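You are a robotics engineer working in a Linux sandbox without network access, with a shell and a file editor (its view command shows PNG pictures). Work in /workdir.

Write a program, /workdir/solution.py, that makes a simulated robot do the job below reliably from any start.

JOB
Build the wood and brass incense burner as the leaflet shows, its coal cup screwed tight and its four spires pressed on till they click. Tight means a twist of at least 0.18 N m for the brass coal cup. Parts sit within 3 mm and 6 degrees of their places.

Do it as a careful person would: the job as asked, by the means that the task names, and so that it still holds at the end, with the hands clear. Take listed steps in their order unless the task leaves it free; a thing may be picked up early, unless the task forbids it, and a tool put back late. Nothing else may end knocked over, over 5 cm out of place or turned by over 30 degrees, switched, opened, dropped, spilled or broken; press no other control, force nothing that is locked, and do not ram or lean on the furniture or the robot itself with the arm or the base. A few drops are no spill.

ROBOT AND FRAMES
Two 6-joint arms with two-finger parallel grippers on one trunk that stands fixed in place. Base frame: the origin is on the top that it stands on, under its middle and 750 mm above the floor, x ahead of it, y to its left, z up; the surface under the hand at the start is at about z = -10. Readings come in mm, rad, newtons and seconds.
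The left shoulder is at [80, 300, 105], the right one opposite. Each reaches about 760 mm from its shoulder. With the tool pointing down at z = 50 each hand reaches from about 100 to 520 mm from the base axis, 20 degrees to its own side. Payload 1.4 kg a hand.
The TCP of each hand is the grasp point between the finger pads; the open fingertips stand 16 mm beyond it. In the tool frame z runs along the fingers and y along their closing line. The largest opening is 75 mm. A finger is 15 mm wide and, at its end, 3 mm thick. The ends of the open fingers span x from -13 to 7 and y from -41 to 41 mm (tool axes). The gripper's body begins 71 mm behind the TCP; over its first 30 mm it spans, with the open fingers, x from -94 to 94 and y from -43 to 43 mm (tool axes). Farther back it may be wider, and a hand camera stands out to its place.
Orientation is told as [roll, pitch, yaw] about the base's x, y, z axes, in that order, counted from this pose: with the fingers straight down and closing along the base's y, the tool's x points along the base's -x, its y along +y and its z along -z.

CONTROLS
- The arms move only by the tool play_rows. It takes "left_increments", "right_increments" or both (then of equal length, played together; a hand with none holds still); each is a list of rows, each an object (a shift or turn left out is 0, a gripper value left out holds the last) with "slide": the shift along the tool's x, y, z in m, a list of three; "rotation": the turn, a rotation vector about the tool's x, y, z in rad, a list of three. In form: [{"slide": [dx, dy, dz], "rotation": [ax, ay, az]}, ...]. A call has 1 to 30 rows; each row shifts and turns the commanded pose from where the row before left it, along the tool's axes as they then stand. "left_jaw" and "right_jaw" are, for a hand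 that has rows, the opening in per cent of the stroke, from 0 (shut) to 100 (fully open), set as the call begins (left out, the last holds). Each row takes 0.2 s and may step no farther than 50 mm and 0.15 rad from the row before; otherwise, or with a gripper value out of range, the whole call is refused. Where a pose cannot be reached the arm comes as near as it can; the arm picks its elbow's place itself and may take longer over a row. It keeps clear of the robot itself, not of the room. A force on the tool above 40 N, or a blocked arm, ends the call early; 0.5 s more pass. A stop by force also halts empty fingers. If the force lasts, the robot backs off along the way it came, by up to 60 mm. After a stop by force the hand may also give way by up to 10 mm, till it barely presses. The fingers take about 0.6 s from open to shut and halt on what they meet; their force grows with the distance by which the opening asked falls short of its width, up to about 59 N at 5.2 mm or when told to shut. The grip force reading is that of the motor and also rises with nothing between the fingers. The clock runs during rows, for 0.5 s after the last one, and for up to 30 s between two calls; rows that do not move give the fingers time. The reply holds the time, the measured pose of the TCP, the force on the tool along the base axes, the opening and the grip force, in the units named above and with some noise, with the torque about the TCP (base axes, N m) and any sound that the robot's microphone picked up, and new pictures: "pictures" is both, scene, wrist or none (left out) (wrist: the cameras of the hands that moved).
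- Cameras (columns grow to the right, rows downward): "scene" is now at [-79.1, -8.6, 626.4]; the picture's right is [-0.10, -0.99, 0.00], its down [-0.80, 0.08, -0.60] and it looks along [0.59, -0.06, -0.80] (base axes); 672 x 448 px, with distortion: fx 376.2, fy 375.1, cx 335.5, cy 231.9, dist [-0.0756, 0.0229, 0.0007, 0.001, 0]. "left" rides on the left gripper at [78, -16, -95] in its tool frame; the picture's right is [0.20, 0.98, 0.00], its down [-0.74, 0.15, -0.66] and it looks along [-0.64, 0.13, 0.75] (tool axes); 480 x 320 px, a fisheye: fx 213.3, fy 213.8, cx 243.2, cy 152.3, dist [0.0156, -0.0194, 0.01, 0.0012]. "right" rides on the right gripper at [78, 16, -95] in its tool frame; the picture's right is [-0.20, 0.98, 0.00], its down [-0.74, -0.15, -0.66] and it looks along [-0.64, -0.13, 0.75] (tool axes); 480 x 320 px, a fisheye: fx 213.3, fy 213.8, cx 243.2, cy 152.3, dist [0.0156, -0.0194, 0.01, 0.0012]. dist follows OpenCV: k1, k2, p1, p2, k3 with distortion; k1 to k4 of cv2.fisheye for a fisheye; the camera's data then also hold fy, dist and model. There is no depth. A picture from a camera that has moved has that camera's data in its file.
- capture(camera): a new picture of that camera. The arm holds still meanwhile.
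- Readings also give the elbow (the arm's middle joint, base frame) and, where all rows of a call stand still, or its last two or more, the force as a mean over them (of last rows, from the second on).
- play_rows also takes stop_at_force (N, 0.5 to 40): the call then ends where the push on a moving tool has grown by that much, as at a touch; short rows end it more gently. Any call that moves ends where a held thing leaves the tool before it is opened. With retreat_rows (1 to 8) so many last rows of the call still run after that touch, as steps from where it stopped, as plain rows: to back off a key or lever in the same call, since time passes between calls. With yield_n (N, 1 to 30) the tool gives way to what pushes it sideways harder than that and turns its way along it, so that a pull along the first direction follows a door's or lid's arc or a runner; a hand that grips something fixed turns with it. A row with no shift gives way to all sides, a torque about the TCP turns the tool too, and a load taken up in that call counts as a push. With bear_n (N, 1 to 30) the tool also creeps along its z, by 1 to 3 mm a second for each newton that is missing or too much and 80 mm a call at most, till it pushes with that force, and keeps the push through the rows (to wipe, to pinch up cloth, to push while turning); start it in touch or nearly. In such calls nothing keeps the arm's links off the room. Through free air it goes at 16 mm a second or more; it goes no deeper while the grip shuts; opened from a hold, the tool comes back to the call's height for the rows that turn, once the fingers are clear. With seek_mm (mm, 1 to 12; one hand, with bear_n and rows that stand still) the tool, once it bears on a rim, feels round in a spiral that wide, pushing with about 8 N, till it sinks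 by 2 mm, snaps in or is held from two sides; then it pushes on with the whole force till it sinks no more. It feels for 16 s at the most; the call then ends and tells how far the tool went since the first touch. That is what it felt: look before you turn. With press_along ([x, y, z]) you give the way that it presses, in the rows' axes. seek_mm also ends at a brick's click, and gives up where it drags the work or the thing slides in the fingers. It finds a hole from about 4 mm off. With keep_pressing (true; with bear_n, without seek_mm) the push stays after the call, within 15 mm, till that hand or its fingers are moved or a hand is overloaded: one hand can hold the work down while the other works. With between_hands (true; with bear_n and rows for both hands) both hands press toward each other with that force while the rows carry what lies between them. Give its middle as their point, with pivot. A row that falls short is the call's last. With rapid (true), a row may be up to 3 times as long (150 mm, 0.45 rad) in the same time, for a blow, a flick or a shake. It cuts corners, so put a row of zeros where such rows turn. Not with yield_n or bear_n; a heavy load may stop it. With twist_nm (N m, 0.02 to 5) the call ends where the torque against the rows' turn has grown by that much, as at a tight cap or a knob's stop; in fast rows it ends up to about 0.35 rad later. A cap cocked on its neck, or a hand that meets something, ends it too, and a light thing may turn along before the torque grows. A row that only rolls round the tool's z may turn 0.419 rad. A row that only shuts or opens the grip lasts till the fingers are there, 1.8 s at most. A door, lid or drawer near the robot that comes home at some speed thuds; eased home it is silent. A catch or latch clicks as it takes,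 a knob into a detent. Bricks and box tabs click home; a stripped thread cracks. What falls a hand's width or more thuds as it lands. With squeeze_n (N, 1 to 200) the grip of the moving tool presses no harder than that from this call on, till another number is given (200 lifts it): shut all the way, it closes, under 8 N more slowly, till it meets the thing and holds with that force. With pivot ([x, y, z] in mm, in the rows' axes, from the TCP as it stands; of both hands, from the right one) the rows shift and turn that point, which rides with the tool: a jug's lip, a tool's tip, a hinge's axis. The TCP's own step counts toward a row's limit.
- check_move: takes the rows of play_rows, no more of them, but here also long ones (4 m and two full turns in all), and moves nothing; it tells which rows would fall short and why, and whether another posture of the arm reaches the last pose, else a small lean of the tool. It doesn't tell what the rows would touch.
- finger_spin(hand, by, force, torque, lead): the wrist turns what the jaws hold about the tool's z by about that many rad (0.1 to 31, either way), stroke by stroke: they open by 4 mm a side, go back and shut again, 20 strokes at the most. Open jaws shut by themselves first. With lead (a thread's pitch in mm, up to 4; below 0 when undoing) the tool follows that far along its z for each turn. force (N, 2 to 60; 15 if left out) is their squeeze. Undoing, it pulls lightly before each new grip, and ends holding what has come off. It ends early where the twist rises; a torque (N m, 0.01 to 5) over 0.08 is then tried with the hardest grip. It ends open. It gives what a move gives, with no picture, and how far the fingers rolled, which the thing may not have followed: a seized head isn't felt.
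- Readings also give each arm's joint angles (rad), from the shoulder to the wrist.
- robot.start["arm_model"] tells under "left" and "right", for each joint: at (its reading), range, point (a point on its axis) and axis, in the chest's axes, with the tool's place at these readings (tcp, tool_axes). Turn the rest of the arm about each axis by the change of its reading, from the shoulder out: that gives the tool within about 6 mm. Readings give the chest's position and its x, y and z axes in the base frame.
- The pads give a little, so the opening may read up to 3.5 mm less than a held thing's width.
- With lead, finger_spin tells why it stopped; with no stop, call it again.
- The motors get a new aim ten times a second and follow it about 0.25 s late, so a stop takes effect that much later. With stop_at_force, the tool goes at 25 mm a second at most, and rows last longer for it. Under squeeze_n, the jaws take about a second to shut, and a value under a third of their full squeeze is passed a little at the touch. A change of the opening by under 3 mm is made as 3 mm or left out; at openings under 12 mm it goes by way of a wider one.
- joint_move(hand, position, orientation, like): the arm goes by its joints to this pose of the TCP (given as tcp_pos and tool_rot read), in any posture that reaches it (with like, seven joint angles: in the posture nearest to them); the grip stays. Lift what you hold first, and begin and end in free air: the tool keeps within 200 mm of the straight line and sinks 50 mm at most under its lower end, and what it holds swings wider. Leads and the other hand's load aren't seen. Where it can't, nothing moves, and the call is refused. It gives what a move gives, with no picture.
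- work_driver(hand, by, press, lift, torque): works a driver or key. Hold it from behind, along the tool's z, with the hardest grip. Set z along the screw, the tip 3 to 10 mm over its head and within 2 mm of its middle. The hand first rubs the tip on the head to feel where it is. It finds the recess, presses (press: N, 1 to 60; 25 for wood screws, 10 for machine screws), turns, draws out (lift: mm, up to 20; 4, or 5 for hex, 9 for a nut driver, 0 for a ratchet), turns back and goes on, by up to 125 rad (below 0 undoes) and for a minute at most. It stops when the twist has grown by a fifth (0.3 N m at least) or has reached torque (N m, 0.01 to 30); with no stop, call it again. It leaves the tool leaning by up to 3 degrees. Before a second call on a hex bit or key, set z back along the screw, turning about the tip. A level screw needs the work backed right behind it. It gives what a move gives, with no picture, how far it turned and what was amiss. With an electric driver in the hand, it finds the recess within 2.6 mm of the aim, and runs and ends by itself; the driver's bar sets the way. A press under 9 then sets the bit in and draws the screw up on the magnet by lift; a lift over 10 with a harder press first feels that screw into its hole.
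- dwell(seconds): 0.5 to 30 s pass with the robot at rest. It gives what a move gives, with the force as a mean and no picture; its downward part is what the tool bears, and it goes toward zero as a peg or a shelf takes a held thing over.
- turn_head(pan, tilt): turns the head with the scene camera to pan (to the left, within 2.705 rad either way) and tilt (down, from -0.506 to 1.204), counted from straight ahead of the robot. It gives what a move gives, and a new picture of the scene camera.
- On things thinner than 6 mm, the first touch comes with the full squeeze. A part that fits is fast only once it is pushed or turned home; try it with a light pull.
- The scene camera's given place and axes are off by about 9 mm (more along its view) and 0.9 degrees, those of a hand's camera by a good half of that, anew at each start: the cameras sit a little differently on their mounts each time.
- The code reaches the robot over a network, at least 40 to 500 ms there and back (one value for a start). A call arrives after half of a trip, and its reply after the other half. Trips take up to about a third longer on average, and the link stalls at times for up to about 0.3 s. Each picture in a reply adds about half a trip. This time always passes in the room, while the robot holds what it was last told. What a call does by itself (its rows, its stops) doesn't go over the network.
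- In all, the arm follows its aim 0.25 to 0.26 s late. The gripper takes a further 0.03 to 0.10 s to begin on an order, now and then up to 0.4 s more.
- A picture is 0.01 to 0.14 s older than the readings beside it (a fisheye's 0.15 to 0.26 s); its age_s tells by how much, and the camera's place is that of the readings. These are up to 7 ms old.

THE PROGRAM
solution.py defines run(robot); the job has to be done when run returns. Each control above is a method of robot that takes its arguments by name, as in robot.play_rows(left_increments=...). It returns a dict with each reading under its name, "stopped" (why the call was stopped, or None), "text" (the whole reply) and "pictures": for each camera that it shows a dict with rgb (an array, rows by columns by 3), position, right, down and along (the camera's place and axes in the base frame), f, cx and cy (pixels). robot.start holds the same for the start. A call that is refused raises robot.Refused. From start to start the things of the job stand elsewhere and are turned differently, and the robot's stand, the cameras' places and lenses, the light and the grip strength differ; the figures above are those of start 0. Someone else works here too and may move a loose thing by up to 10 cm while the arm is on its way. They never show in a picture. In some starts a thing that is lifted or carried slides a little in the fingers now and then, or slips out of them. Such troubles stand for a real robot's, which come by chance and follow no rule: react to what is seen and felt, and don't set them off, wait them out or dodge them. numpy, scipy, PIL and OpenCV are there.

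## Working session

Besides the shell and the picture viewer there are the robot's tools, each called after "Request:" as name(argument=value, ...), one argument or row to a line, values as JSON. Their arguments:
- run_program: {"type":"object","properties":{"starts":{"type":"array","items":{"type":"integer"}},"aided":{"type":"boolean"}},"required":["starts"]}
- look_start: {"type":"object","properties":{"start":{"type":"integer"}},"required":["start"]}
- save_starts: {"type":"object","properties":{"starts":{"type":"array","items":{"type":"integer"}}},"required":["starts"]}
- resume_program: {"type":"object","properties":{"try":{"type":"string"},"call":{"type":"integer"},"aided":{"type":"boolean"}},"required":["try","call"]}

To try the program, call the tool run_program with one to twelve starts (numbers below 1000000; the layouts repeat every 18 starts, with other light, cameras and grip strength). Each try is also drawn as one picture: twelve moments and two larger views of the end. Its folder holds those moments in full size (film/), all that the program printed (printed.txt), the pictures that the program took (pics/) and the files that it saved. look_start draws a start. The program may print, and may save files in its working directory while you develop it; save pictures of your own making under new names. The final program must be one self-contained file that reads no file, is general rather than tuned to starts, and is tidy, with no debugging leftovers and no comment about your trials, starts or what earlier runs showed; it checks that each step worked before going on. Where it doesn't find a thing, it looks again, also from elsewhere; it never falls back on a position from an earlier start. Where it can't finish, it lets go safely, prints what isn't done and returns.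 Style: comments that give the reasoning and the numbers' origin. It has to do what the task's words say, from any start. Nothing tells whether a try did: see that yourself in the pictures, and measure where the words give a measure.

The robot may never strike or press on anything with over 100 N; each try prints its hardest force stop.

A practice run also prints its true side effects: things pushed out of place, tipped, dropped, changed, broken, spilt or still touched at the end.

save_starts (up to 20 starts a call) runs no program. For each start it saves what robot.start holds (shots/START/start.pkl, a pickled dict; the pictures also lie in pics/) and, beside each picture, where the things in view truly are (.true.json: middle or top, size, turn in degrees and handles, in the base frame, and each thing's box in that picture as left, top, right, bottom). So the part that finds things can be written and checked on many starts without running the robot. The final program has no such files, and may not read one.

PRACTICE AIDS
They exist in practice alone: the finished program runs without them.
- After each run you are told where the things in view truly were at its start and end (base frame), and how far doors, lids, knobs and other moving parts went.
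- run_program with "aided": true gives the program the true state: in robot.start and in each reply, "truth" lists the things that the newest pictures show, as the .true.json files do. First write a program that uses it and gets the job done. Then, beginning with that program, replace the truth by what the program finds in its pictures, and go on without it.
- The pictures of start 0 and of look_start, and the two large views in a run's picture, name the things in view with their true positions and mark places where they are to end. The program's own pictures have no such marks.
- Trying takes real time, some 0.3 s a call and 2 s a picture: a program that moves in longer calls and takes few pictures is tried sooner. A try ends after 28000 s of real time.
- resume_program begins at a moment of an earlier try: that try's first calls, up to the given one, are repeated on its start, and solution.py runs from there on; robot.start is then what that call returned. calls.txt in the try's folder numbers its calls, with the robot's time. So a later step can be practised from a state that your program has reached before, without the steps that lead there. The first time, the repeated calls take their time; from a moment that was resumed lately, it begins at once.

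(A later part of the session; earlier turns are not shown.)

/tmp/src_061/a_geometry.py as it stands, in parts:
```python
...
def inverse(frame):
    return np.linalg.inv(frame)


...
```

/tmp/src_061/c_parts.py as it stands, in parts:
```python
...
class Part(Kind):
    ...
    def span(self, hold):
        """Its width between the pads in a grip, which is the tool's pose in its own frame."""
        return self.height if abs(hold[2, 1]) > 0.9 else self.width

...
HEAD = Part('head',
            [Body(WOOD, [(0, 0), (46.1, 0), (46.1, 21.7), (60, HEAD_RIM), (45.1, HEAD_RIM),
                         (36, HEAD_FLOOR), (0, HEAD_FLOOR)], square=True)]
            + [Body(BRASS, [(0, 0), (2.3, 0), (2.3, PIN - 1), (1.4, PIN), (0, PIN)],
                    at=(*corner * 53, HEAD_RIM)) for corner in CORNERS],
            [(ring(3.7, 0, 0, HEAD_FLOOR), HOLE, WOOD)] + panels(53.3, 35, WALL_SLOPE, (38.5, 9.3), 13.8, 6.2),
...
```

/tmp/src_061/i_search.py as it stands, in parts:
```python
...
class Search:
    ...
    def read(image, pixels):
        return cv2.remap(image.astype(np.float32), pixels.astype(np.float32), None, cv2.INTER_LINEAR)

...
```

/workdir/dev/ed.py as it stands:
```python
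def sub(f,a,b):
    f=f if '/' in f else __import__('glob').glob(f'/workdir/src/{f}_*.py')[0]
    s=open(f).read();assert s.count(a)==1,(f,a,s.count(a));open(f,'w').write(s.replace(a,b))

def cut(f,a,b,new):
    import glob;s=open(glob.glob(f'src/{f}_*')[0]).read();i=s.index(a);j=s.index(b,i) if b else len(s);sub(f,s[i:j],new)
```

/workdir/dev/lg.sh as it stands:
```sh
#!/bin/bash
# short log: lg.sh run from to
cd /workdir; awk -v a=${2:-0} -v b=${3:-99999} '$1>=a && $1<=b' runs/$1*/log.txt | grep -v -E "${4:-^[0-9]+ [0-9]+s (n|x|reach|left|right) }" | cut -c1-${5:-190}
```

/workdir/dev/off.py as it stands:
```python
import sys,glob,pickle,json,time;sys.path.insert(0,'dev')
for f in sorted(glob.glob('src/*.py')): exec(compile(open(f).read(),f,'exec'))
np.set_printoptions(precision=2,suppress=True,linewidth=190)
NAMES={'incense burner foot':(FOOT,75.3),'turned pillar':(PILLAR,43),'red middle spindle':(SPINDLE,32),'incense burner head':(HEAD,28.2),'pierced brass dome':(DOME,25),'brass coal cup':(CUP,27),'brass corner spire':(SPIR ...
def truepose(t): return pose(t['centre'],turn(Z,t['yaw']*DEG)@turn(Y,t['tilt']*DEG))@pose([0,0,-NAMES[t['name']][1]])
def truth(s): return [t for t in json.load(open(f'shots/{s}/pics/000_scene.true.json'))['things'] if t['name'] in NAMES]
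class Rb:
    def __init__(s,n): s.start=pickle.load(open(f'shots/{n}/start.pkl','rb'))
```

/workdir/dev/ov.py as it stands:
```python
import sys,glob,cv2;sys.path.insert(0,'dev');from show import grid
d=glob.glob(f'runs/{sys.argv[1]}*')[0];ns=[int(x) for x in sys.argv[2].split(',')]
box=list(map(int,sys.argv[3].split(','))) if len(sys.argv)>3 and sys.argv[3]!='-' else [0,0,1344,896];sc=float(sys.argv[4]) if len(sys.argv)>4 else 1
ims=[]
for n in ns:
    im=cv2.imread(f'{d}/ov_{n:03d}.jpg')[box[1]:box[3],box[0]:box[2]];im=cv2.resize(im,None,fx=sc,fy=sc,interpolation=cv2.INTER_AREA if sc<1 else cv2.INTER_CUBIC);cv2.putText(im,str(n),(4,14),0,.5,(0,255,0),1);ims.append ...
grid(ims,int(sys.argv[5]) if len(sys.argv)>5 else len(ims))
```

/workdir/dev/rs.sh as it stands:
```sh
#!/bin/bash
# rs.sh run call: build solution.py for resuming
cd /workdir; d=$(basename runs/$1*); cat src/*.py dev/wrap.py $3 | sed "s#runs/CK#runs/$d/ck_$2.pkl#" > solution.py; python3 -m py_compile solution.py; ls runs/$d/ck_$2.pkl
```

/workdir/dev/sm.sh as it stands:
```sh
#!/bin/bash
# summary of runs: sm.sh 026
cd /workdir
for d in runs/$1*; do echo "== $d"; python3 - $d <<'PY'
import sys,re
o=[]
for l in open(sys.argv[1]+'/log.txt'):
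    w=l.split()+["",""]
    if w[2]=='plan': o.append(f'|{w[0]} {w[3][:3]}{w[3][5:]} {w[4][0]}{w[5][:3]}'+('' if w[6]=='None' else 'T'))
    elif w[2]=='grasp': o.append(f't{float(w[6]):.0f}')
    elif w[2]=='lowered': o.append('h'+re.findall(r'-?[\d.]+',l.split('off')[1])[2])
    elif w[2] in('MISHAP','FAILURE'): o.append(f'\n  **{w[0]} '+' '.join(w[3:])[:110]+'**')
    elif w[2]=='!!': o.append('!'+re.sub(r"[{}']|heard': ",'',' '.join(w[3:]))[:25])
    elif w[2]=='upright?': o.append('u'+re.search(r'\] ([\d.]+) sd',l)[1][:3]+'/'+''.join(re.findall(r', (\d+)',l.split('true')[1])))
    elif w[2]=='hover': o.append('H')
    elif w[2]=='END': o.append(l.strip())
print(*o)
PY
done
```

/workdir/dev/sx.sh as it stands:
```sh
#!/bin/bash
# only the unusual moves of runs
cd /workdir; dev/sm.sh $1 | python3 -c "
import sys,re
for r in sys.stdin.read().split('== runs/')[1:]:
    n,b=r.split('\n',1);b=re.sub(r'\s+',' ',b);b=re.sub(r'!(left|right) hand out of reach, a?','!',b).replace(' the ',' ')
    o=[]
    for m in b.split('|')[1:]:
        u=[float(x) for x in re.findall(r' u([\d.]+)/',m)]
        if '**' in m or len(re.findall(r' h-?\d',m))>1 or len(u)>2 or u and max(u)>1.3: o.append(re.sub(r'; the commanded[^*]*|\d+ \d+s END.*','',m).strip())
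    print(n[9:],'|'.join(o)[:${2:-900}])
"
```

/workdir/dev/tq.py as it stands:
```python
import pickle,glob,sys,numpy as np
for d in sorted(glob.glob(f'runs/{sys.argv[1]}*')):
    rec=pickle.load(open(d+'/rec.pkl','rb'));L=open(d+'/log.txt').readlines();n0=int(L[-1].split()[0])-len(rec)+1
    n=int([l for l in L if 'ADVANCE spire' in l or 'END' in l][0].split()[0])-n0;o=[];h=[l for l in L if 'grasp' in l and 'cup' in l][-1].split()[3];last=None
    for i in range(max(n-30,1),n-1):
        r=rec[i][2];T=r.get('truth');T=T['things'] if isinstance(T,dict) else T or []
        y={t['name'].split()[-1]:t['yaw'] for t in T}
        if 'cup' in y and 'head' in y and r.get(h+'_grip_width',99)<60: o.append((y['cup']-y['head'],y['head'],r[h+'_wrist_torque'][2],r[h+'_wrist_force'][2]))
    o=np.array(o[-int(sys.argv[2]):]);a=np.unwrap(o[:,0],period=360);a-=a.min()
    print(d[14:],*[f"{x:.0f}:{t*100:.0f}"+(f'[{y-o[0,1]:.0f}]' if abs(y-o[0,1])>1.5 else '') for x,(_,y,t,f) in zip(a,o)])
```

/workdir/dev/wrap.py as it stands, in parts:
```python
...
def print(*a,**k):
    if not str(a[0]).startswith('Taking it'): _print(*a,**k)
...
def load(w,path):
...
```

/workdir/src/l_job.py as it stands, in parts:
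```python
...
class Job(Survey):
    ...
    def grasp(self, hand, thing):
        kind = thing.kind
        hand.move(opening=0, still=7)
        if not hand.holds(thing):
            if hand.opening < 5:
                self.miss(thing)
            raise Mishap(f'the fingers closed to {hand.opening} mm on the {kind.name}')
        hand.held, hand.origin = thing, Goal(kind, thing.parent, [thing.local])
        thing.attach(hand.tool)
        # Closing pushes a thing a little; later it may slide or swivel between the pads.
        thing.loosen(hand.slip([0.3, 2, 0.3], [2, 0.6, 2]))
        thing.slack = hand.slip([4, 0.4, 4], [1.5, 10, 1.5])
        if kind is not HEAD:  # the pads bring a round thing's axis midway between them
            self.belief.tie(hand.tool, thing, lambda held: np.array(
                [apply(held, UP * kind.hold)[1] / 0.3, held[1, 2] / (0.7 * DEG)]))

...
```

```bash
cd /workdir && cat src/j_plan.py
```

```text
# --------------------------------------------------------------------------------------
# Planning: which hand takes a thing how, so that it can also put it where it is to go.
# Costs are about 1 for an awkward but sound choice, and infinite for an impossible one.
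# --------------------------------------------------------------------------------------

def wide(kind, hold):
    """The opening in which a hand comes to a thing and leaves it."""
    return min(kind.span(hold) + (12 if kind is SPIRE else 18), 75)


def backed(tools, distance):
    """Tools drawn back, half along the fingers and half upward: the grasp stays in view."""
    return shifted(tools, distance * unit(UP - tools[..., :3, 2]))


def awkwardness(world, hand, stages, thing, opening=75, caution=1):
    """The cost of each of some alternatives, given the tool's poses (stages x alternatives).

    A plan is made with caution, so that it still holds when things are seen better."""
    postures = hand.posture(np.array(stages))
    spare = room(postures).min(0)
    costs = np.full(len(spare), np.inf)
    able = spare > 0.01 + 0.03 * caution
    if able.any():
        postures = postures[:, able]
        gap = world.clearance(hand, postures, opening, [thing]).min(0)
        stretch = np.maximum(1 - postures[0, :, 2], 0)  # a straight arm is soft and inexact
        balks = sum(2 * np.exp(-norm(postures - other).min(0) / 0.3) for other in hand.balked)
        costs[able] = (3 * np.exp(-spare[able] / 0.07) + postures[0, :, 4:] ** 2 @ [0.4, 0.08]
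                       + np.where(gap > 1.5 * caution - 0.5, 6 * np.exp(-gap / 4), np.inf)
                       + stretch + caution * balks)
    # After setbacks chance has a say, so that the same failing choice is not made for ever.
    return costs + 0.3 * caution * min(world.setbacks, 4) * world.dice.random(len(costs))


def grips(kind, frame, cramped):
    """The ways to hold a thing that rests in a pose: its own pose (which end counts as its
    top), the grip, the tool's poses that give that grip, and its cost."""
    ends = [frame, frame @ kind.reversal] if kind in (PILLAR, SPINDLE) else [frame]
    for end in ends:
        if lean(end) < 20 * DEG:
            for hold, cost in kind.grips:
                yield end, hold, spun(end, kind.spins) @ hold, cost
        elif lean(end) < 150 * DEG and not kind.body.square:
            # Where room is short, the hand may lean aside, or take a spire by base and tip.
            skews = range(0, 360, 90 if cramped and kind is SPIRE else 180)
            rolls = np.array([0, 13, -13] if cramped else [0]) * DEG
            for skew, tilt, roll in itertools.product(skews, range(-52, 53, 13), rolls):
                endwise = skew % 180 > 0
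                point = kind.body.middle if endwise else UP * kind.hold
                # The fingertips, 16 mm past the TCP and 11 wide, stay 1.5 mm over the table.
                height = apply(kind.resting(lean(end) / DEG, 0), point)[2] - 1.5
                height -= 5.5 * abs(np.sin(tilt * DEG)) + (kind.width / 2 + 3) * abs(roll)
                depth = max(kind.depth, 16 - height / np.cos(tilt * DEG))
                axes = turn(Z, bearing(end[:3, 2]) + skew * DEG) @ turn(X, roll)
                tool = grip(apply(end, point), depth, tilt, axes)
                if depth < 14:
                    yield end, inverse(end) @ tool, tool[None], (tilt / 40) ** 2 + 2 * endwise + 8 * abs(roll)


def takings(world, hand, thing, hold, tools, caution=1):
    stages = [tools, backed(tools, 20), backed(tools, 50), shifted(tools, 25 * UP)]
    return awkwardness(world, hand, stages, thing, wide(thing.kind, hold), caution)


class Goal:
    """Seats on a base, in every spin, of which any will do for a kind of thing."""

    def __init__(self, kind, base, seats):
        self.base, self.travel = base, kind.travel if isinstance(base, Thing) else 5
        self.seats = np.concatenate([spun(seat, kind.spins) for seat in seats])


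def puttings(world, hand, thing, hold, goal, caution=1):
    """The cost of putting a thing, held in some grip, into each seat of a goal."""
    seats = goal.base.pose @ goal.seats
    tools = seats @ hold
    above = shifted(tools, (goal.travel + 12) * UP)
    stages = [tools, backed(tools, 20), backed(tools, 45), above]
    costs = awkwardness(world, hand, stages, thing, wide(thing.kind, hold), caution)
    if goal.base is not world.table and thing.kind.span(hold) != thing.kind.width:
        costs[:] = np.inf  # a pad covers its hole
    if np.isfinite(costs).any():  # the hand's camera should see where the thing goes in
        mouths = seats[:, :3, 3] + (goal.travel + 3) * UP
        sight = np.linspace(mouths, (above @ hand.camera.local)[:, :3, 3], 20)[2:14]
        costs += 0.7 * (world.gaps(sight, [thing]).min(0) < 4)
        if thing.kind is CUP and goal.base is not world.table:  # it needs room to be turned
            costs += 6 / (costs < costs.min() + 1.5).sum()
    return costs


Way = collections.namedtuple('Way', 'cost thing hand end tool goal', defaults=[np.inf] + [None] * 5)


def cheapest(ways):
    return min(ways, key=lambda way: way.cost, default=Way())


def ways_to_take(world, thing, frame, cramped=False):
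    """All ways to take a thing from a pose, the best first."""
    ways = []
    for hand, (end, hold, tools, cost) in itertools.product(world.hands, grips(thing.kind, frame, cramped)):
        costs = cost + takings(world, hand, thing, hold, tools)
        if np.isfinite(costs.min()):
            ways.append(Way(costs.min(), thing, hand, end, tools[costs.argmin()]))
    return sorted(ways, key=lambda way: way.cost)


def best_way(world, ways, goal):
    """Of some ways to take a thing, the best for bringing it straight to a goal."""
    best = Way()
    for way in ways:
        if way.cost < best.cost:
            costs = puttings(world, way.hand, way.thing, inverse(way.end) @ way.tool, goal)
            best = cheapest([best, way._replace(cost=way.cost + costs.min(), goal=goal)])
    return best


def direct_way(world, thing, goal):
    return best_way(world, ways_to_take(world, thing, thing.pose), goal)


def free_spots(world, thing):
    """Poses in which a thing can rest on the table between the arms, the best places first."""
    kind = thing.kind
    places = np.array([[x, y, 0] for x in range(200, 461, 35) for y in range(-175, 176, 35)])
    disc = np.vstack([ring(share * kind.body.extent, 0, 0, 8) for share in (0.2, 0.6, 1)])
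    free = world.gaps(apply(world.table.pose, places[:, None] + disc), [thing]).min(1)
    for _ in range(4):
        best = (np.minimum(free, 45) - norm(places - [290, 0, 0]) / 20).argmax()
        if free[best] < 15:
            break
        place = places[best]
        free[norm(places - place) < 90] = -np.inf
        if kind in (PILLAR, SPIRE):  # these stand too unsteadily
            yield from (pose(place + kind.radius * UP, turn(Z, SPINS[::3]) @ turn(Y, np.pi / 2))
                        @ pose(-kind.body.middle))
        else:
            yield from pose(place, turn(Z, SPINS[:6 if kind.body.square else 1:2]))


def any_way(world, things, goal):
    """The best way for one of some things to a goal, or to a spot from which it can go on."""
    best = cheapest(direct_way(world, thing, goal) for thing in things)
    detour = 3.0  # setting down and taking up again is worth avoiding
    for thing in things:
        ways = ways_to_take(world, thing, thing.pose, True) if best.cost > detour + 2.5 else []
        best = cheapest([best, best_way(world, ways, goal)])
        for spot in free_spots(world, thing):
            if not ways or best.cost < ways[0].cost + detour + 2.5:
                break
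            first = best_way(world, ways[:20], Goal(thing.kind, world.table, [spot]))
            if first.cost + detour < best.cost:
                second = best_way(world, ways_to_take(world, thing, world.table.pose @ spot), goal)
                best = cheapest([best, first._replace(cost=first.cost + detour + second.cost)])
        if best.hand:
            break
    return best


def plan(world, things, goal):
    """If there is no way, go nearer to the robot's body: it keeps clear of that by itself."""
    for need in (0, 6, 12):
        world.daring = need + 2 * min(world.setbacks, 4)
        way = any_way(world, things, goal)
        if way.hand:
            return way
    things[0].lose()  # perhaps it was seen wrongly
    raise Mishap(f'no hand can bring the {things[0].kind.name} to its place')
```

```bash
cd /workdir && grep -n "spire1" runs/059_start102/log.txt | grep -v pic | head -5 | cut -c1-150; dev/lg.sh 059_start102 633 700 'reach|    n |    x |pic|lower' 150;  python3 dev/ov.py 059_start102 126,127,128,131 - 0.6 2; cat dev/ck.py
```

```text
19: spire1+97(0.2,0.1)
20:10 17s adopt spire1 [451.5 -74.5 7.3] 90 True
422:577 892s plan spire1 right 7.41 [393.5 105. 7.3] 0.75
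427:585 908s grasp right spire1 tilt 87.31 push [-0.1 0.2 -1. ] tz -19 30 F [-0.5 -0.2 -1.5] w 32.2
429:587 910s place right spire1 table
647 993s n off [-6.3 -3. 0.4] [-0. -0.1 -0.1] push [ 0.5 -0.4 -1.2] tz -39 50 F [-1. -0.6 -2.6] w 32.2
648 994s n off [-4.6 -3.1 0.3] [ 0.1 0. -0.1] push [ 0.7 -0.6 -2. ] tz -22 0 F [-0.1 0.1 -0.3] w 32.2
649 995s n off [-1.7 -0.6 0.4] [0.1 0.3 0.3] push [ 0.2 -0.2 -1. ] tz -16 10 F [-2.1 -2.7 0.8] w 32.2
650 997s n off [-0.8 0.2 0.8] [ 0. -0.1 0.1] push [ 0.8 -0.6 -3. ] tz -27 20 F [-0.5 -0.9 -1.5] w 32.2
651 998s n off [-0.4 0.6 1. ] [ 0.1 -0.4 -0.2] push [ 1.1 -0.9 -5.5] tz -14 60 F [-0.1 -0.5 -4.9] w 32.2
652 999s TRUE spir(204,-173,2 y119 t94)
653 1001s TRUE spir(204,-175,0 y131 t90)
655 1003s ADVANCE spire
655 1003s plan spire1 left 8.41 [410. 88.5 7.3] 2.58
668 1040s grasp left spire1 tilt 91.59 push [-0.1 -0.4 -1.3] tz 32 -20 F [-0. 0.3 -2. ] w 32.2
670 1042s place left spire1 table
671 1052s TRUE spir(217,27,224 y125 t92)
672 1056s TRUE spir(408,105,20 y-176 t90)
683 1064s n off [-5.4 -3.7 0.2] [-0.5 0.1 0. ] push [ 0.1 -0.2 -0.5] tz 21 20 F [-0.3 1.3 -1. ] w 32.2
684 1066s n off [-4.1 -1.6 -0.4] [-0.2 -0. 0. ] push [ 0.2 -0.1 -0.7] tz -23 -20 F [ 2.4 -1.4 -1.2] w 32.2
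685 1067s n off [-2.8 -2.2 -0.4] [-0. 0.2 -0.2] push [ 0.2 -0.2 -1.3] tz -12 10 F [-0.5 -0.3 -0.4] w 32.2
686 1068s n off [-1. 0.1 -0.2] [-0. 0.2 -0.2] push [ 0.1 -0. -1.1] tz -2 20 F [0.8 0.1 0.4] w 32.2
687 1069s n off [-0.6 0.5 -0.7] [0.1 0. 0.1] push [ 0.4 -0.2 -2.3] tz -6 10 F [ 1. -0.5 -0.8] w 32.2
688 1071s n off [-0.9 0.2 -0.7] [0.1 0. 0. ] push [ 0.6 -0.4 -3.9] tz -8 -30 F [-2.2 1. -5.5] w 32.2
689 1072s TRUE spir(410,108,1 y-176 t90)
692 1075s ADVANCE spire
692 1075s plan spire1 left 2.62 None 0.1
exec(open('dev/off.py').read())
KINDS=[k for k,_ in NAMES.values()]
def ck(run,n):
    d=glob.glob(f'runs/{run}*')[0]
    class R: start=pickle.load(open(d+'/start.pkl','rb'))
    w=Job(R);S=pickle.load(open(f'{d}/ck_{n}.pkl','rb'));fr=w.belief.frames
    for f,(p,k,v) in zip(fr,S['frames']): f.parent=None if p is None else fr[p];vars(f).update(v)
    w.belief.cov=S['cov'];w.setbacks=S['setbacks']
    for h,(c,l,t) in zip(w.hands,S['hands']): h.command,h.adrift,h.held=c,l,None if t is None else fr[t];h.read=c
    return w
```

View /workdir/v/a.png

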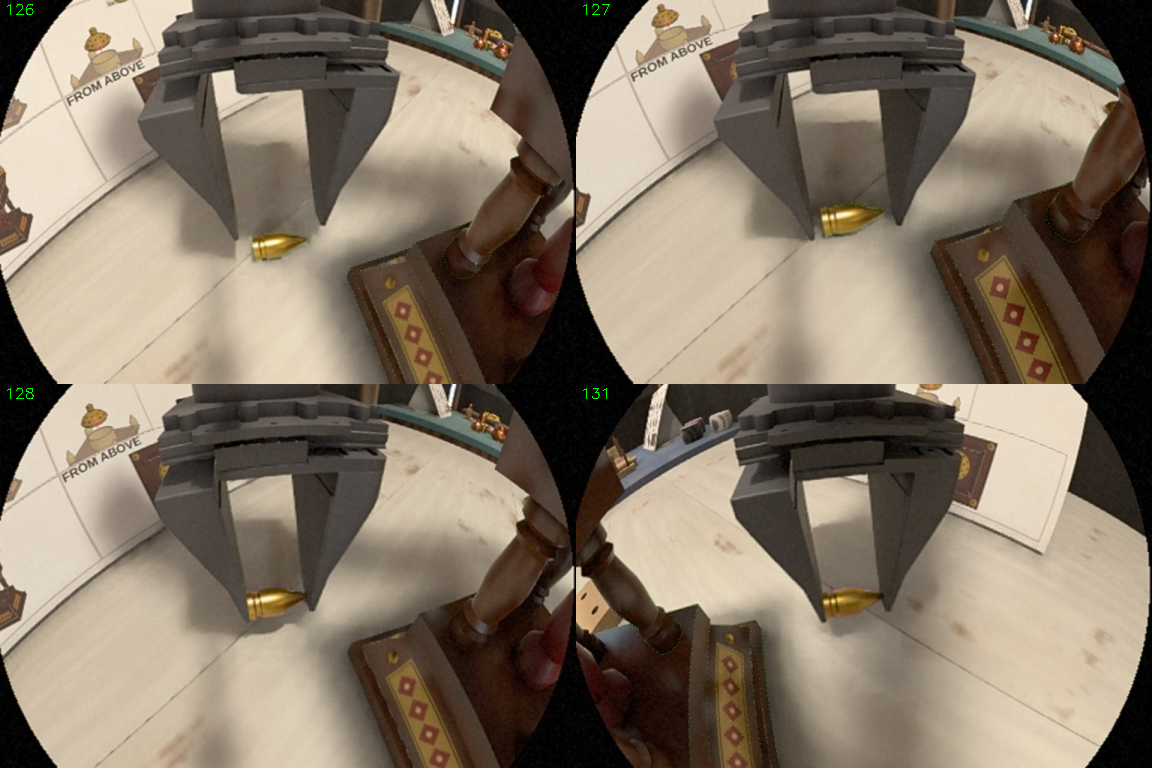

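```bash
cd /workdir && python3 - <<'E'
exec(open('dev/ed.py').read())
sub('l',"""        if kind is not HEAD:  # the pads bring a round thing's axis midway between them
""","""        # Pads that close on the sides of a round thing bring its axis midway between them.
        if kind is not HEAD and kind.span(inverse(thing.local)) == kind.width:
""")
E
grep -n "ADVANCE cup" runs/059_start98/log.txt; cat src/c_parts.py
```

```text
# --------------------------------------------------------------------------------------
# The parts. Their profiles were fitted to close pictures, to about 0.3 mm. A part's origin
# is the middle of its lower end, and its z points up when it is in its place.
# --------------------------------------------------------------------------------------

FOOT_TOP, ROD_TOP = 53.9, 150.6
TENON, SHAFT = 11.0, 64.0  # a pillar's ends, and its length between them (the spindle's too)
HEAD_FLOOR, HEAD_RIM, PIN = 22.0, 48.0, 8.5
CUP_RIM, DOME_LIP = 54.0, 6.2
THREAD, PITCH = 4.0, 1.0  # how far the cup is screwed down, and how far with each turn
WALL_SLOPE = np.arctan2(60 - 46.1, HEAD_RIM - HEAD_FLOOR)  # of the head's outer faces
SPINS = np.arange(0, 360, 15) * DEG


def mirrored(half, length):
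    return half + [(r, length - z) for r, z in half[::-1]]


def grip(point, depth, tilt, axes=np.eye(3)):
    """The tool with a point at some depth between its pads, and its camera side tilted down."""
    return pose(point, axes @ turn(Y, -tilt * DEG) @ DOWN) @ pose([1, 0, -depth])


class Kind:
    """A kind of thing. The first of its bodies is the main one."""

    def __init__(self, name, bodies, marks=()):
        self.name, self.shape, self.body = name, Shape(bodies, marks), bodies[0]


class Part(Kind):
    """A kind of round or square thing.

    rests: the leans, in degrees, in which it can lie on the table, the usual one first;
    width: between the pads when it is held; hold: the height on it that the pads take;
    depth: how far beyond the TCP that is; tilts: the tool's, in degrees, the best first;
    travel: how far it sinks from where it first meets its peg or hole to its seat;
    weight: in newtons."""

    def __init__(self, name, bodies, marks=(), rests=(0,), width=0, hold=0, depth=0, tilts=(),
                 travel=0, weight=0.3):
        super().__init__(name, bodies, marks)
        self.rests, self.width, self.hold, self.depth = rests, width, hold, depth
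        self.travel, self.weight = travel, weight
        self.radius, self.height = self.body.start.max(0)
        self.reversal = pose(UP * self.height, DOWN)  # turns it end for end
        self.spins = SPINS[::6] if self.body.square else SPINS
        self.grips = [(grip(UP * hold, depth, tilt), abs(tilt - tilts[0]) / 40) for tilt in tilts]
        # A few points on its edges, about a centimetre apart, stand for it when it is carried.
        points = np.vstack([body.creases[:, 0] + body.at for body in bodies])
        cells = points // min(self.radius, 15)
        self.skin = points[np.unique(cells, axis=0, return_index=True)[1]]

    def span(self, hold):
        """Its width between the pads in a grip, which is the tool's pose in its own frame."""
        return self.height if abs(hold[2, 1]) > 0.9 else self.width

    def resting(self, rest, headings):
        """Its poses on a level face, with its middle over that face's origin."""
        sine, cosine = np.sin(rest * DEG), np.cos(rest * DEG)
        place = [-sine * self.height / 2, 0, (self.body.start @ [sine, -cosine]).max()]
        return pose(axes=turn(Z, headings)) @ pose(place, turn(Y, rest * DEG))


FOOT = Part('foot',
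            [Body(WOOD, [(0, 0), (62, 0), (62, 11.4), (58, 11.4), (43.9, 39.9), (46, 40),
                         (46, FOOT_TOP), (0, FOOT_TOP)], square=True),
             Body(BRASS, [(0, FOOT_TOP), (2.8, FOOT_TOP), (2.8, ROD_TOP - 1.5), (1.6, ROD_TOP),
                          (0, ROD_TOP)])],
            [(ring(4.8, *corner * 30, FOOT_TOP), HOLE, WOOD) for corner in CORNERS]
            + panels(51.6, 26.1, -25.3 * DEG, (35, 9.2), 12.6, 6))
HOLDER = Part('pillar holder', [Body(BEECH, [(0, 0), (50, 0), (50, 20), (0, 20)], square=True)])
TIN = Part('tin of polish', [Body(BRASS, [(0, 0), (39.5, 0), (39.5, 28), (0, 28)])])
SPINDLE = Part('spindle',
               [Body(RED, mirrored([(0, 0), (12.7, 0), (12.7, 7.7), (7.9, 14), (11.4, 23),
                                    (12.2, 29)], SHAFT))],
               [(ring(4, 0, 0, SHAFT), HOLE, RED)],
               rests=(0, 90), width=26, hold=60, depth=5, tilts=(30, 20, 10, 0, -12, 40, 50, 60, 72),
               travel=ROD_TOP - FOOT_TOP)
PILLAR = Part('pillar',
              [Body(WOOD, mirrored([(0, 0), (3.2, 0), (4.35, 1.5), (4.35, TENON), (8.8, TENON),
                                    (8.8, 18.2), (8.1, 24.3), (6.5, 27.4), (8.2, 40.8)],
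                                   SHAFT + 2 * TENON))],
              rests=(90,), width=18, hold=70, depth=5, tilts=(24, 32, 14, 2, -12, 42, 52, 62, 74),
              travel=TENON)
HEAD = Part('head',
            [Body(WOOD, [(0, 0), (46.1, 0), (46.1, 21.7), (60, HEAD_RIM), (45.1, HEAD_RIM),
                         (36, HEAD_FLOOR), (0, HEAD_FLOOR)], square=True)]
            + [Body(BRASS, [(0, 0), (2.3, 0), (2.3, PIN - 1), (1.4, PIN), (0, PIN)],
                    at=(*corner * 53, HEAD_RIM)) for corner in CORNERS],
            [(ring(3.7, 0, 0, HEAD_FLOOR), HOLE, WOOD)] + panels(53.3, 35, WALL_SLOPE, (38.5, 9.3), 13.8, 6.2),
            width=13.5, weight=1.8, travel=ROD_TOP - FOOT_TOP - SHAFT)
CUP = Part('coal cup',
           [Body(BRASS, [(0, 0), (15.7, 0), (15.5, 15.6), (23.8, 25.4), (27.3, 37.6),
                         (27.5, CUP_RIM), (25, CUP_RIM), (24.5, 38), (15, 23), (0, 23)])],
           rests=(0, 71), width=55, weight=1.5, hold=46, depth=6, tilts=(28, 18, 5, -8, 38, 48, 58),
           travel=HEAD.travel - HEAD_FLOOR)
SPIRE = Part('spire',
             [Body(BRASS, [(0, 0), (7.3, 0), (7.3, 2.7), (6.5, 5), (7.3, 7.5), (7.2, 16.7),
                           (4.6, 23.2), (1, 33), (0, 33)])],
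             [(ring(3, 0, 0, 0)[::-1], HOLE, BRASS)],
             rests=(90, 0), width=14.5, hold=13, depth=10, tilts=(30, 20, 10, 0, 40, 48, 56), travel=PIN)
DOME = Part('dome',
            [Body(BRASS, [(0, 0), (24, 0), (24, DOME_LIP), (28, DOME_LIP), (27.2, 8.5), (23.6, 16),
                          (18.5, 22), (12, 26.8), (5.4, 31), (6.8, 35), (6.8, 45.6), (0, 50.5)])],
            rests=(0, 119), width=14, hold=41, depth=10, tilts=(35, 25, 12, 0, -12, 45, 55),
            travel=DOME_LIP)
# A camera that is level with a pillar's top can hardly tell whether it leans that way.
PILLAR.grips = [(hold, cost + (lean(hold) < 145 * DEG)) for hold, cost in PILLAR.grips]
# The head is wider than the hand opens, so it is taken by a wall. It would swing till the
# wall's outer face lay flat on a pad, so the tool leans by that slope from the outset.
HEAD.grips = [(grip([0, -49.5, 39.5], 7, tilt, turn(X, WALL_SLOPE) @ turn(Z, side)),
               abs(tilt - 15) / 40) for tilt in (-10, 2, 15, 28, 40) for side in (0, np.pi)]

# In the leaflet's order: what each kind of part goes on, and its seats there.
SEATS = {SPINDLE: (FOOT, [pose(FOOT_TOP * UP)]),
         PILLAR: (FOOT, [pose([*corner * 30, FOOT_TOP - TENON]) for corner in CORNERS]),
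         HEAD: (FOOT, [pose((FOOT_TOP + SHAFT) * UP)]),
         CUP: (HEAD, [pose(HEAD_FLOOR * UP)]),
         SPIRE: (HEAD, [pose([*corner * 53, HEAD_RIM]) for corner in CORNERS]),
         DOME: (CUP, [pose((CUP_RIM - DOME_LIP) * UP)])}
HOLDER_SEATS = [pose([*corner * 26, HOLDER.height - TENON]) for corner in CORNERS]

# The leaflet is an A3 card that leans back on a prop; its x runs to the reader's right.
LEAFLET_FACE = pose([0, -97, 0], turn(X, 63.2 * DEG))
LEAFLET = Kind('leaflet',
               [Block(TABLE, *[np.array([[x, -97, 0], [x, 97, 0], [x, 37, 265]], float)
                               for x in (-210, 210)], False)],
               [(apply(LEAFLET_FACE, (CORNERS * 34 + [102, 49]) @ np.eye(2, 3)), WOOD, TABLE)])
# The middles of its printed pictures, the dark square "from above" first.
LEAFLET_PRINT = apply(LEAFLET_FACE, np.array(
    [[102, 49], [-100, 30], [-100, 71], [-149, 118], [-48, 125], [-149, 203], [-49, 201],
     [52, 200], [153, 233]]) @ np.eye(2, 3))
```

```bash
cd /workdir && n=$(grep "ADVANCE coal" runs/059_start98/log.txt | head -1 | cut -d' ' -f1); echo $n; dev/rs.sh 059_start98 $n
```

```text
233
runs/059_start98/ck_233.pkl
```

Request:
resume_program(
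  try="059_start98",
  call=233,
  aided=true,
)

```text
start 98: the program ran to its end; ended at 1393 s after 706 calls; force stops 0; side effects: none; picture: runs/062_start98/film.png
truly, at the start (base frame, mm): incense burner foot middle [432.0, -159.0, 73.0], turned -6.0 degrees; turned pillar middle [237.0, -7.0, 50.0], turned -90.0 degrees; turned pillar middle [237.0, -59.0, 50.0], turned -90.0 degrees; turned pillar middle [185.0, -7.0, 50.0], turned -90.0 degrees; turned pillar middle [185.0, -59.0, 50.0], turned -90.0 degrees; red middle spindle middle [277.0, -251.0, 30.0], turned -93.0 degrees; incense burner head middle [306.0, -515.0, 26.0], turned -102.0 degrees; pierced brass dome middle [432.0, -298.0, 23.0], turned 141.0 degrees; brass coal cup middle [184.0, -357.0, 25.0], turned 91.0 degrees; brass corner spire middle [310.0, 211.0, 6.0], turned -80.0 degrees; brass corner spire middle [308.0, -33.0, 6.0], turned -35.0 degrees; brass corner spire middle [251.0, 101.0, 6.0], turned -78.0 degrees; brass corner spire middle [299.0, 273.0, 6.0], turned 18.0 degrees; leaflet middle [653.0, -120.0, 131.0], turned -94.0 degrees; pillar holder middle [211.0, -33.0, 8.0], turned -90.0 degrees; tin of brass polish middle [672.0, -587.0, 12.0], turned -81.0 degrees
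truly, at the end (base frame, mm): incense burner foot middle [415.0, -165.0, 73.0], turned -18.0 degrees; turned pillar middle [377.0, -184.0, 84.0], turned -94.0 degrees; turned pillar middle [453.0, -147.0, 84.0], turned -154.0 degrees; turned pillar middle [396.0, -127.0, 84.0], turned -77.0 degrees; red middle spindle middle [415.0, -166.0, 84.0], turned -65.0 degrees; incense burner head middle [415.0, -165.0, 144.0], turned -20.0 degrees; pierced brass dome middle [415.0, -165.0, 210.0], turned 136.0 degrees; brass coal cup middle [415.0, -165.0, 165.0], turned 55.0 degrees; brass corner spire middle [482.0, -133.0, 180.0], turned 127.0 degrees; brass corner spire middle [348.0, -197.0, 180.0], turned 145.0 degrees; brass corner spire middle [383.0, -98.0, 180.0], turned 132.0 degrees; brass corner spire middle [447.0, -232.0, 180.0], turned 115.0 degrees
BUILT
```

```bash
cd /workdir && python3 dev/tq.py 062 16; tail -3 runs/062*/screw.txt; echo; grep -o "^[0-9]* .*foot([^)]*)" runs/062*/log.txt | cut -c1-60 | tr '\n' ';'; dev/sx.sh 062
```

```text
98 101:8 83:12 66:15 49:26 43:19 39:16 34:14 29:17 24:36 19:31 14:30 9:45 5:47 0:92 1:-1[-2] 1:6[-2]
14:-10,254 12:150,265 16:130,211 16:20,262 16:60,277 15:-20,205 12:-20,185 0:-60,5
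12:10,315 10:110,82 14:60,170 14:60,220 14:90,233 14:100,242 14:30,235 0:30,25
14:80,309 14:120,280 15:150,274 16:260,313 20:190,259 20:160,357 20:140,457 18:170,377 17:360,375 24:310,467 24:300,560 24:450,568 28:470,811 28:920,825 8:-10,-45 
332 487s TRUE foot(426,-162,73 y-9 t0);357 535s TRUE foot(422,-164,73 y-12 t0);369 559s TRUE foot(419,-165,73 y-14 t0);394 609s TRUE foot(415,-166,73 y-17 t0);98 233 cup l4.1 t58 h3.2 **400 play_rows was refused: row 1 steps farther than a row can; nothing moved ** t48|495 spi0 l1.1 t90 h6.7 h8.4 h2.5|692 spi1 l1.1 t90 h6.6 h9.1 h1.9|827 spi3 r2.9 **831 spire needs another grip **
```

```bash
cd /workdir && cat src/e_arm.py; cat > dev/creep.py <<'E'
import pickle,glob,sys,numpy as np
for d in sorted(glob.glob(f'runs/{sys.argv[1]}*')):
    rec=pickle.load(open(d+'/rec.pkl','rb'));L=open(d+'/log.txt').readlines();n0=int(L[-1].split()[0])-len(rec)+1
    a,b=int(sys.argv[2])-n0,int(sys.argv[3])-n0;h=[l for l in L if 'grasp' in l and 'cup' in l][-1].split()[3]
    for i in range(a,b):
        r=rec[i][2];T=r.get('truth');T=T['things'] if isinstance(T,dict) else T or []
        y={t['name'].split()[-1]:t for t in T}
        if 'head' in y and h+'_grip_width' in r: print(i+n0,y['head']['centre'],y['head']['yaw'],y['head']['tilt'],y.get('cup',{}).get('yaw'),'w',r[h+'_grip_width'],'F',r[h+'_wrist_force'],'tcp',r[h+'_tcp_pos'])
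E
python3 dev/creep.py 062 368 402
```

```text
# --------------------------------------------------------------------------------------
# The arms: their kinematics, and the calls that move them.
# --------------------------------------------------------------------------------------

# From robot.start["arm_model"]: each joint's axis, its angle at zero, and the next link.
JOINTS = [(Z, 0, (20, 0, 0)), (Y, 0, (0, 0, 264)), (Y, -np.pi / 2, (245, 0, 60)),
          (Y, -np.pi / 2, (0, 0, -74)), (X, 0, (0, 0, 0)), (Z, 0, (-44, 0, -166.3))]
# The joints' ranges. The elbow is straight at 0.24, where the arm would lose its way.
LOWEST = np.array([-2.58, -1.535, 0.42, -1.535, -1.535, -2.059])
HIGHEST = np.array([2.58, 2.059, 3.054, 1.535, 1.535, 2.059])
# N mm for each radian that a joint is held off its command, as pressing on the table shows.
STIFFNESS = np.array([78, 78, 78, 10, 10, 10]) * 1e3
ROW_UNITS = np.repeat([1000, 1], 3)


def room(postures):
    """How far postures are from the nearest end of a joint."""
    return np.minimum(postures - LOWEST, HIGHEST - postures).min(-1)


class Mishap(Exception):
    """A step did not go as it should, and has to be taken up anew."""


class Failure(Exception):
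    """The job cannot be finished."""


class Arm:
    """One arm in the terms of its motors' readings."""

    def __init__(self, link, name, side):
        self.link, self.name, self.side = link, name, side
        self.base = np.array([60.0, 300.0 * side, 105.0])
        self.hear(link.reply)
        self.command = self.read  # rows add up on the commanded pose, which no reading tells
        self.adrift = True  # so it is only roughly known at first, and after a stop
        self.balked = []  # the postures in which it has stopped short

    def hear(self, reply):
        axes = Rotation.from_euler('xyz', reply[self.name + '_tool_rot']).as_matrix() @ DOWN
        self.read = pose(reply[self.name + '_tcp_pos'], axes)
        self.load = np.r_[reply[self.name + '_wrist_force'],
                          1e3 * np.array(reply[self.name + '_wrist_torque'])]
        self.opening = reply[self.name + '_grip_width']

    def chain(self, angles):
        """The poses of the six links, each at its joint, and of the tool."""
        angles = np.asarray(angles, float)
        place, axes, frames = self.base, np.eye(3), []
        for number, (axis, zero, link) in enumerate(JOINTS):
            axes = axes @ turn(axis, angles[..., number] + zero)
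            frames.append(pose(place, axes))
            place = place + axes @ np.array(link, float)
        return frames + [pose(place, axes @ DOWN)]

    def solve(self, tool):
        """The joint angles, elbow up. Out of reach, the elbow comes out straight."""
        axes = tool[..., :3, :3] @ DOWN
        wrist = tool[..., :3, 3] - axes @ np.array(JOINTS[5][2]) - self.base
        first = bearing(wrist)
        rest = turn(Z, -first) @ axes
        pitch = np.arctan2(rest[..., 0, 2], rest[..., 2, 2])
        out = norm(wrist[..., :2]) - JOINTS[0][2][0] - JOINTS[3][2][2] * np.sin(pitch)
        high = wrist[..., 2] - JOINTS[3][2][2] * np.cos(pitch)
        upper, fore = norm(JOINTS[1][2]), norm(JOINTS[2][2])
        bend = np.arccos(np.clip((out ** 2 + high ** 2 - upper ** 2 - fore ** 2)
                                 / (2 * upper * fore), -1, 1))
        shoulder = np.arctan2(out, high) - np.arctan2(fore * np.sin(bend),
                                                      upper + fore * np.cos(bend))
        elbow = bend + np.arcsin(JOINTS[2][2][2] / fore)
        return np.stack([first, shoulder, elbow, pitch + np.pi - shoulder - elbow,
                         -np.arcsin(np.clip(rest[..., 1, 2], -1, 1)),
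                         np.arctan2(rest[..., 1, 0], rest[..., 1, 1])], -1)

    def jacobian(self, angles):
        """The tool's shift and turn along the base axes (rows) for each joint (columns)."""
        *links, tool = self.chain(angles)
        axes = np.array([link[:3, joint[0]] for link, joint in zip(links, JOINTS)])
        return np.c_[np.cross(axes, tool[:3, 3] - np.array(links)[:, :3, 3]), axes].T

    def lag(self):
        return self.solve(self.command) - self.solve(self.read)

    def give(self, point=(0, 0, 0), angles=None):
        """The joints' lag (rows) for each force and torque that a point of the tool exerts."""
        angles = self.solve(self.read) if angles is None else angles
        shift = adjoint(pose(-self.chain(angles)[-1][:3, :3] @ point))
        return (shift @ self.jacobian(angles) / STIFFNESS).T

    def recall(self):
        """After a call that ended early, the load tells where the command has been left."""
        self.command = self.chain(self.solve(self.read) - self.give() @ self.load)[-1]
        self.adrift = True

    def anchor(self):
        """In free air, a joint_move to the commanded pose makes sure of it again. That control
        falls short near the joints' ends."""
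        if room(self.solve(self.command)) > 0.15:
            angles = Rotation.from_matrix(self.command[:3, :3] @ DOWN).as_euler('xyz')
            with contextlib.suppress(Mishap):
                self.link.call('joint_move', hand=self.name, position=self.command[:3, 3].tolist(),
                               orientation=angles.tolist(),
                               like=self.link.reply[self.name + '_joint angles'])
                self.adrift = False

    def play(self, poses=(), opening=None, still=0, **options):
        """Command these poses, one a row. Returns why the arm stopped short, or None."""
        poses = [*poses] + [self.command, *poses][-1:] * still
        if opening is not None:
            options[self.name + '_jaw'] = float(np.clip(opening / 0.75, 0, 100))
        for first in range(0, len(poses), 30):
            rows = options[self.name + '_increments'] = []
            command = self.command
            for aim in poses[first:first + 30]:
                # The robot takes four decimals; the next row makes up for the rounding.
                step = (motion(command, aim) / ROW_UNITS).round(4)
                rows.append({'slide': step[:3].tolist(), 'rotation': step[3:].tolist()})
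                command = nudged(command, step * ROW_UNITS)
            reply = self.link.call('play_rows', **options)
            self.command = command
            trouble = reply['stopped'] or next(
                (reply[key] for key in reply if 'out of reach' in key), None)
            if trouble:
                self.balked.append(self.solve(self.read))
                self.recall()
                if 'now the measured one' in trouble:
                    self.command, self.adrift = self.read, False
                return str(trouble)
        return None

    def move(self, poses=(), **options):
        trouble = self.play(poses, **options)
        if trouble:
            raise Mishap(f'the {self.name} arm stopped: {trouble}')

    def line(self, end, step=25, angle=0.1):
        """Poses along a straight way from the commanded pose, at most a step apart."""
        way = motion(self.command, end)
        count = int(max(norm(way[:3]) / step, norm(way[3:]) / angle)) + 1
        return [between(self.command, end, (i + 1) / count) for i in range(count)]

    def sweep(self, postures, step=40, angle=0.13):
        """Poses through joint postures, easing off at each so that the soft arm does not swing."""
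        poses, start = [], self.solve(self.command)
        for end in postures:
            for count in itertools.count(1):
                shares = (1 - np.cos(np.linspace(0, np.pi, count + 1))) / 2
                way = self.chain(start + shares[:, None] * (end - start))[-1]
                steps = inverse(way[:-1]) @ way[1:]
                if norm(steps[:, :3, 3]).max() < step and norm(rotvec(steps[:, :3, :3])).max() < angle:
                    break
            poses, start = poses + list(way[1:]), end
        return poses


368 [422.0, -164.0, 144.0] -12.0 0 -91.0 w 31.7 F [-0.1, 0.3, -0.3] tcp [344.7, -300.4, 442.0]
369 [419.0, -165.0, 144.0] -15.0 0 -108.0 w 31.7 F [-0.1, 0.7, -0.5] tcp [344.7, -300.4, 442.0]
370 [419.0, -165.0, 144.0] -15.0 0 -127.0 w 31.7 F [0.1, -0.1, -0.5] tcp [344.8, -300.4, 442.0]
371 [419.0, -165.0, 144.0] -15.0 0 -145.0 w 31.7 F [-0.3, 0.9, -0.5] tcp [344.8, -300.4, 441.9]
372 [419.0, -165.0, 144.0] -15.0 0 -163.0 w 31.7 F [-0.9, 2.0, -0.4] tcp [344.9, -300.4, 441.9]
373 [419.0, -165.0, 144.0] -15.0 0 -172.0 w 31.7 F [0.6, 0.5, -0.1] tcp [344.8, -300.4, 442.0]
374 [420.0, -165.0, 144.0] -15.0 0 -172.0 w 31.7 F [-0.1, 0.0, 0.2] tcp [344.7, -300.3, 442.0]
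375 [419.0, -165.0, 144.0] -15.0 1 -173.0 w 31.7 F [0.3, 0.9, 0.4] tcp [344.7, -300.4, 442.0]
376 [419.0, -165.0, 144.0] -14.0 0 -173.0 w 31.7 F [0.1, 0.6, -0.6] tcp [344.7, -300.4, 442.0]
378 [419.0, -165.0, 144.0] -14.0 0 -173.0 w 31.7 F [0.1, 0.8, -0.5] tcp [344.7, -300.4, 442.0]
379 [419.0, -165.0, 144.0] -14.0 0 -173.0 w 31.7 F [0.8, 0.7, -0.2] tcp [344.7, -300.4, 442.0]
380 [419.0, -165.0, 144.0] -14.0 0 -173.0 w 31.7 F [0.7, 1.1, -1.2] tcp [344.7, -300.4, 442.0]
381 [417.0, -165.0, 144.0] -16.0 0 170.0 w 31.7 F [-0.4, 1.5, -0.5] tcp [344.7, -300.4, 442.0]
382 [417.0, -165.0, 144.0] -16.0 0 152.0 w 31.7 F [0.2, 1.4, 0.1] tcp [344.8, -300.4, 442.0]
383 [417.0, -165.0, 144.0] -16.0 0 134.0 w 31.7 F [0.3, 1.3, -1.3] tcp [344.8, -300.4, 442.0]
384 [417.0, -165.0, 144.0] -16.0 0 115.0 w 31.7 F [-0.7, 0.0, 0.0] tcp [344.7, -300.4, 442.0]
385 [417.0, -165.0, 144.0] -16.0 0 107.0 w 31.7 F [0.5, 0.8, -0.9] tcp [344.7, -300.4, 442.0]
386 [417.0, -165.0, 144.0] -16.0 0 106.0 w 31.7 F [-0.3, 0.3, -0.8] tcp [344.7, -300.4, 442.1]
387 [417.0, -165.0, 144.0] -16.0 0 106.0 w 31.7 F [0.7, 0.9, -0.4] tcp [344.7, -300.4, 442.0]
388 [417.0, -165.0, 144.0] -16.0 0 106.0 w 31.7 F [0.4, 0.6, -1.2] tcp [344.7, -300.4, 442.0]
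390 [417.0, -165.0, 144.0] -16.0 0 106.0 w 31.7 F [0.5, 0.4, 0.2] tcp [344.7, -300.4, 442.0]
391 [417.0, -165.0, 144.0] -16.0 0 106.0 w 31.7 F [-0.5, 0.1, 0.0] tcp [344.7, -300.4, 442.0]
392 [417.0, -165.0, 144.0] -16.0 0 106.0 w 31.7 F [-0.1, 1.5, -0.4] tcp [344.7, -300.4, 442.0]
393 [417.0, -165.0, 144.0] -16.0 0 106.0 w 31.7 F [0.3, 0.8, 0.7] tcp [344.7, -300.4, 442.0]
394 [416.0, -166.0, 144.0] -17.0 0 90.0 w 31.7 F [0.2, 1.1, -0.3] tcp [344.7, -300.4, 442.0]
395 [416.0, -166.0, 144.0] -17.0 0 71.0 w 31.7 F [0.5, 0.3, -0.5] tcp [344.7, -300.4, 442.0]
396 [416.0, -166.0, 144.0] -17.0 0 54.0 w 31.7 F [-0.1, 1.2, -0.1] tcp [344.7, -300.4, 442.0]
397 [416.0, -166.0, 144.0] -17.0 0 35.0 w 31.7 F [-0.2, 0.0, 0.2] tcp [344.7, -300.4, 442.0]
398 [416.0, -166.0, 144.0] -17.0 0 27.0 w 31.7 F [0.1, 0.2, 0.3] tcp [344.7, -300.4, 442.0]
399 [416.0, -166.0, 144.0] -17.0 0 27.0 w 31.7 F [0.1, 0.6, 0.1] tcp [344.7, -300.4, 442.0]
400 [414.0, -165.0, 145.0] -17.0 2 27.0 w 31.7 F [0.3, 0.3, 0.4] tcp [344.7, -300.4, 442.0]
401 [415.0, -165.0, 145.0] -17.0 1 27.0 w 31.7 F [-0.4, 0.9, 0.7] tcp [344.7, -300.4, 442.0]
```

```bash
cd /workdir && sed -i "s/;h=\[l for.*$/;h=sys.argv[4]/" dev/creep.py; python3 dev/creep.py 062 390 402 left; python3 dev/creep.py 059_start98 380 392 left; dev/lg.sh 062 376 403 'zzz' 130
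```

```text
390 [417.0, -165.0, 144.0] -16.0 0 106.0 w 74.9 F [-2.2, 4.9, -1.8] tcp [420.4, -162.1, 190.6]
391 [417.0, -165.0, 144.0] -16.0 0 106.0 w 74.9 F [-2.3, 5.4, -2.6] tcp [419.4, -160.6, 186.8]
392 [417.0, -165.0, 144.0] -16.0 0 106.0 w 74.9 F [0.3, -1.5, 0.7] tcp [419.7, -161.9, 191.5]
393 [417.0, -165.0, 144.0] -16.0 0 106.0 w 54.0 F [0.1, 0.5, -0.4] tcp [419.2, -161.2, 192.2]
394 [416.0, -166.0, 144.0] -17.0 0 90.0 w 54.0 F [-1.0, -0.6, 15.2] tcp [416.9, -159.6, 185.1]
395 [416.0, -166.0, 144.0] -17.0 0 71.0 w 54.0 F [-0.1, -2.5, 9.4] tcp [417.4, -159.4, 185.1]
396 [416.0, -166.0, 144.0] -17.0 0 54.0 w 54.0 F [-3.2, 0.5, 10.7] tcp [418.0, -159.2, 183.8]
397 [416.0, -166.0, 144.0] -17.0 0 35.0 w 54.0 F [-4.7, 2.5, 12.9] tcp [418.7, -159.3, 183.9]
398 [416.0, -166.0, 144.0] -17.0 0 27.0 w 54.0 F [-2.2, 2.6, 18.0] tcp [417.6, -158.7, 183.0]
399 [416.0, -166.0, 144.0] -17.0 0 27.0 w 53.6 F [-1.7, 2.2, 6.7] tcp [416.2, -162.1, 187.6]
400 [414.0, -165.0, 145.0] -17.0 2 27.0 w 74.2 F [0.0, 0.6, 2.6] tcp [415.6, -158.9, 165.7]
401 [415.0, -165.0, 145.0] -17.0 1 27.0 w 74.5 F [2.0, -1.8, 1.0] tcp [417.1, -159.3, 167.7]
380 [430.0, -160.0, 144.0] -7.0 0 21.0 w 54.0 F [-0.4, -0.6, 1.7] tcp [433.4, -156.5, 190.2]
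381 [430.0, -160.0, 144.0] -7.0 0 21.0 w 74.9 F [0.2, 0.1, 0.4] tcp [434.0, -156.6, 190.4]
382 [430.0, -160.0, 144.0] -7.0 0 21.0 w 74.9 F [-0.2, 1.4, -0.8] tcp [433.2, -154.3, 194.9]
384 [430.0, -160.0, 144.0] -7.0 0 21.0 w 74.9 F [-3.1, 7.4, -3.3] tcp [431.6, -156.4, 192.7]
385 [430.0, -160.0, 144.0] -7.0 0 22.0 w 54.4 F [0.8, -1.7, 0.8] tcp [432.1, -156.3, 192.9]
386 [430.0, -160.0, 144.0] -7.0 0 0.0 w 54.4 F [1.9, -2.5, 11.2] tcp [432.4, -155.1, 188.5]
387 [430.0, -160.0, 144.0] -7.0 0 -22.0 w 54.4 F [-0.1, -1.6, 7.0] tcp [432.3, -155.1, 186.5]
388 [430.0, -160.0, 144.0] -7.0 0 -44.0 w 54.4 F [-2.7, 2.1, 7.6] tcp [432.8, -155.4, 186.3]
389 [430.0, -160.0, 144.0] -7.0 0 -58.0 w 54.4 F [-2.7, 3.3, 7.3] tcp [433.3, -155.6, 186.7]
390 [430.0, -160.0, 144.0] -7.0 0 -59.0 w 54.4 F [6.0, -4.4, 3.7] tcp [432.4, -157.6, 191.1]
391 [430.0, -160.0, 144.0] -7.0 0 -59.0 w 74.9 F [0.2, -0.8, 1.7] tcp [433.0, -157.1, 190.2]
377 573s   pic16 l: head+78(3.6,-3.9)
379 576s reach 2 [-0.9 -0.3 1.6] push [-1. 0.5 0.8]
381 583s TRUE pill(438,-202,84 y-166 t0) pill(396,-129,84 y-74 t0) spin(417,-166,84 y-63 t0)
389 598s   pic17 l: head+80(3.3,-3.1)
392 601s reach 3 [-0.3 1. -1. ] push [-0.2 0.1 0.3]
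394 609s TRUE foot(415,-166,73 y-17 t0) pill(435,-203,84 y-167 t0) pill(378,-186,84 y-93 t0) head(416,-166,144 y-17 t0) cup(415,-1
400 619s MISHAP play_rows was refused: row 1 steps farther than a row can; nothing moved
402 623s TRUE pill(453,-147,84 y-152 t0)
403 624s TRUE spin(414,-166,84 y-64 t0)
```

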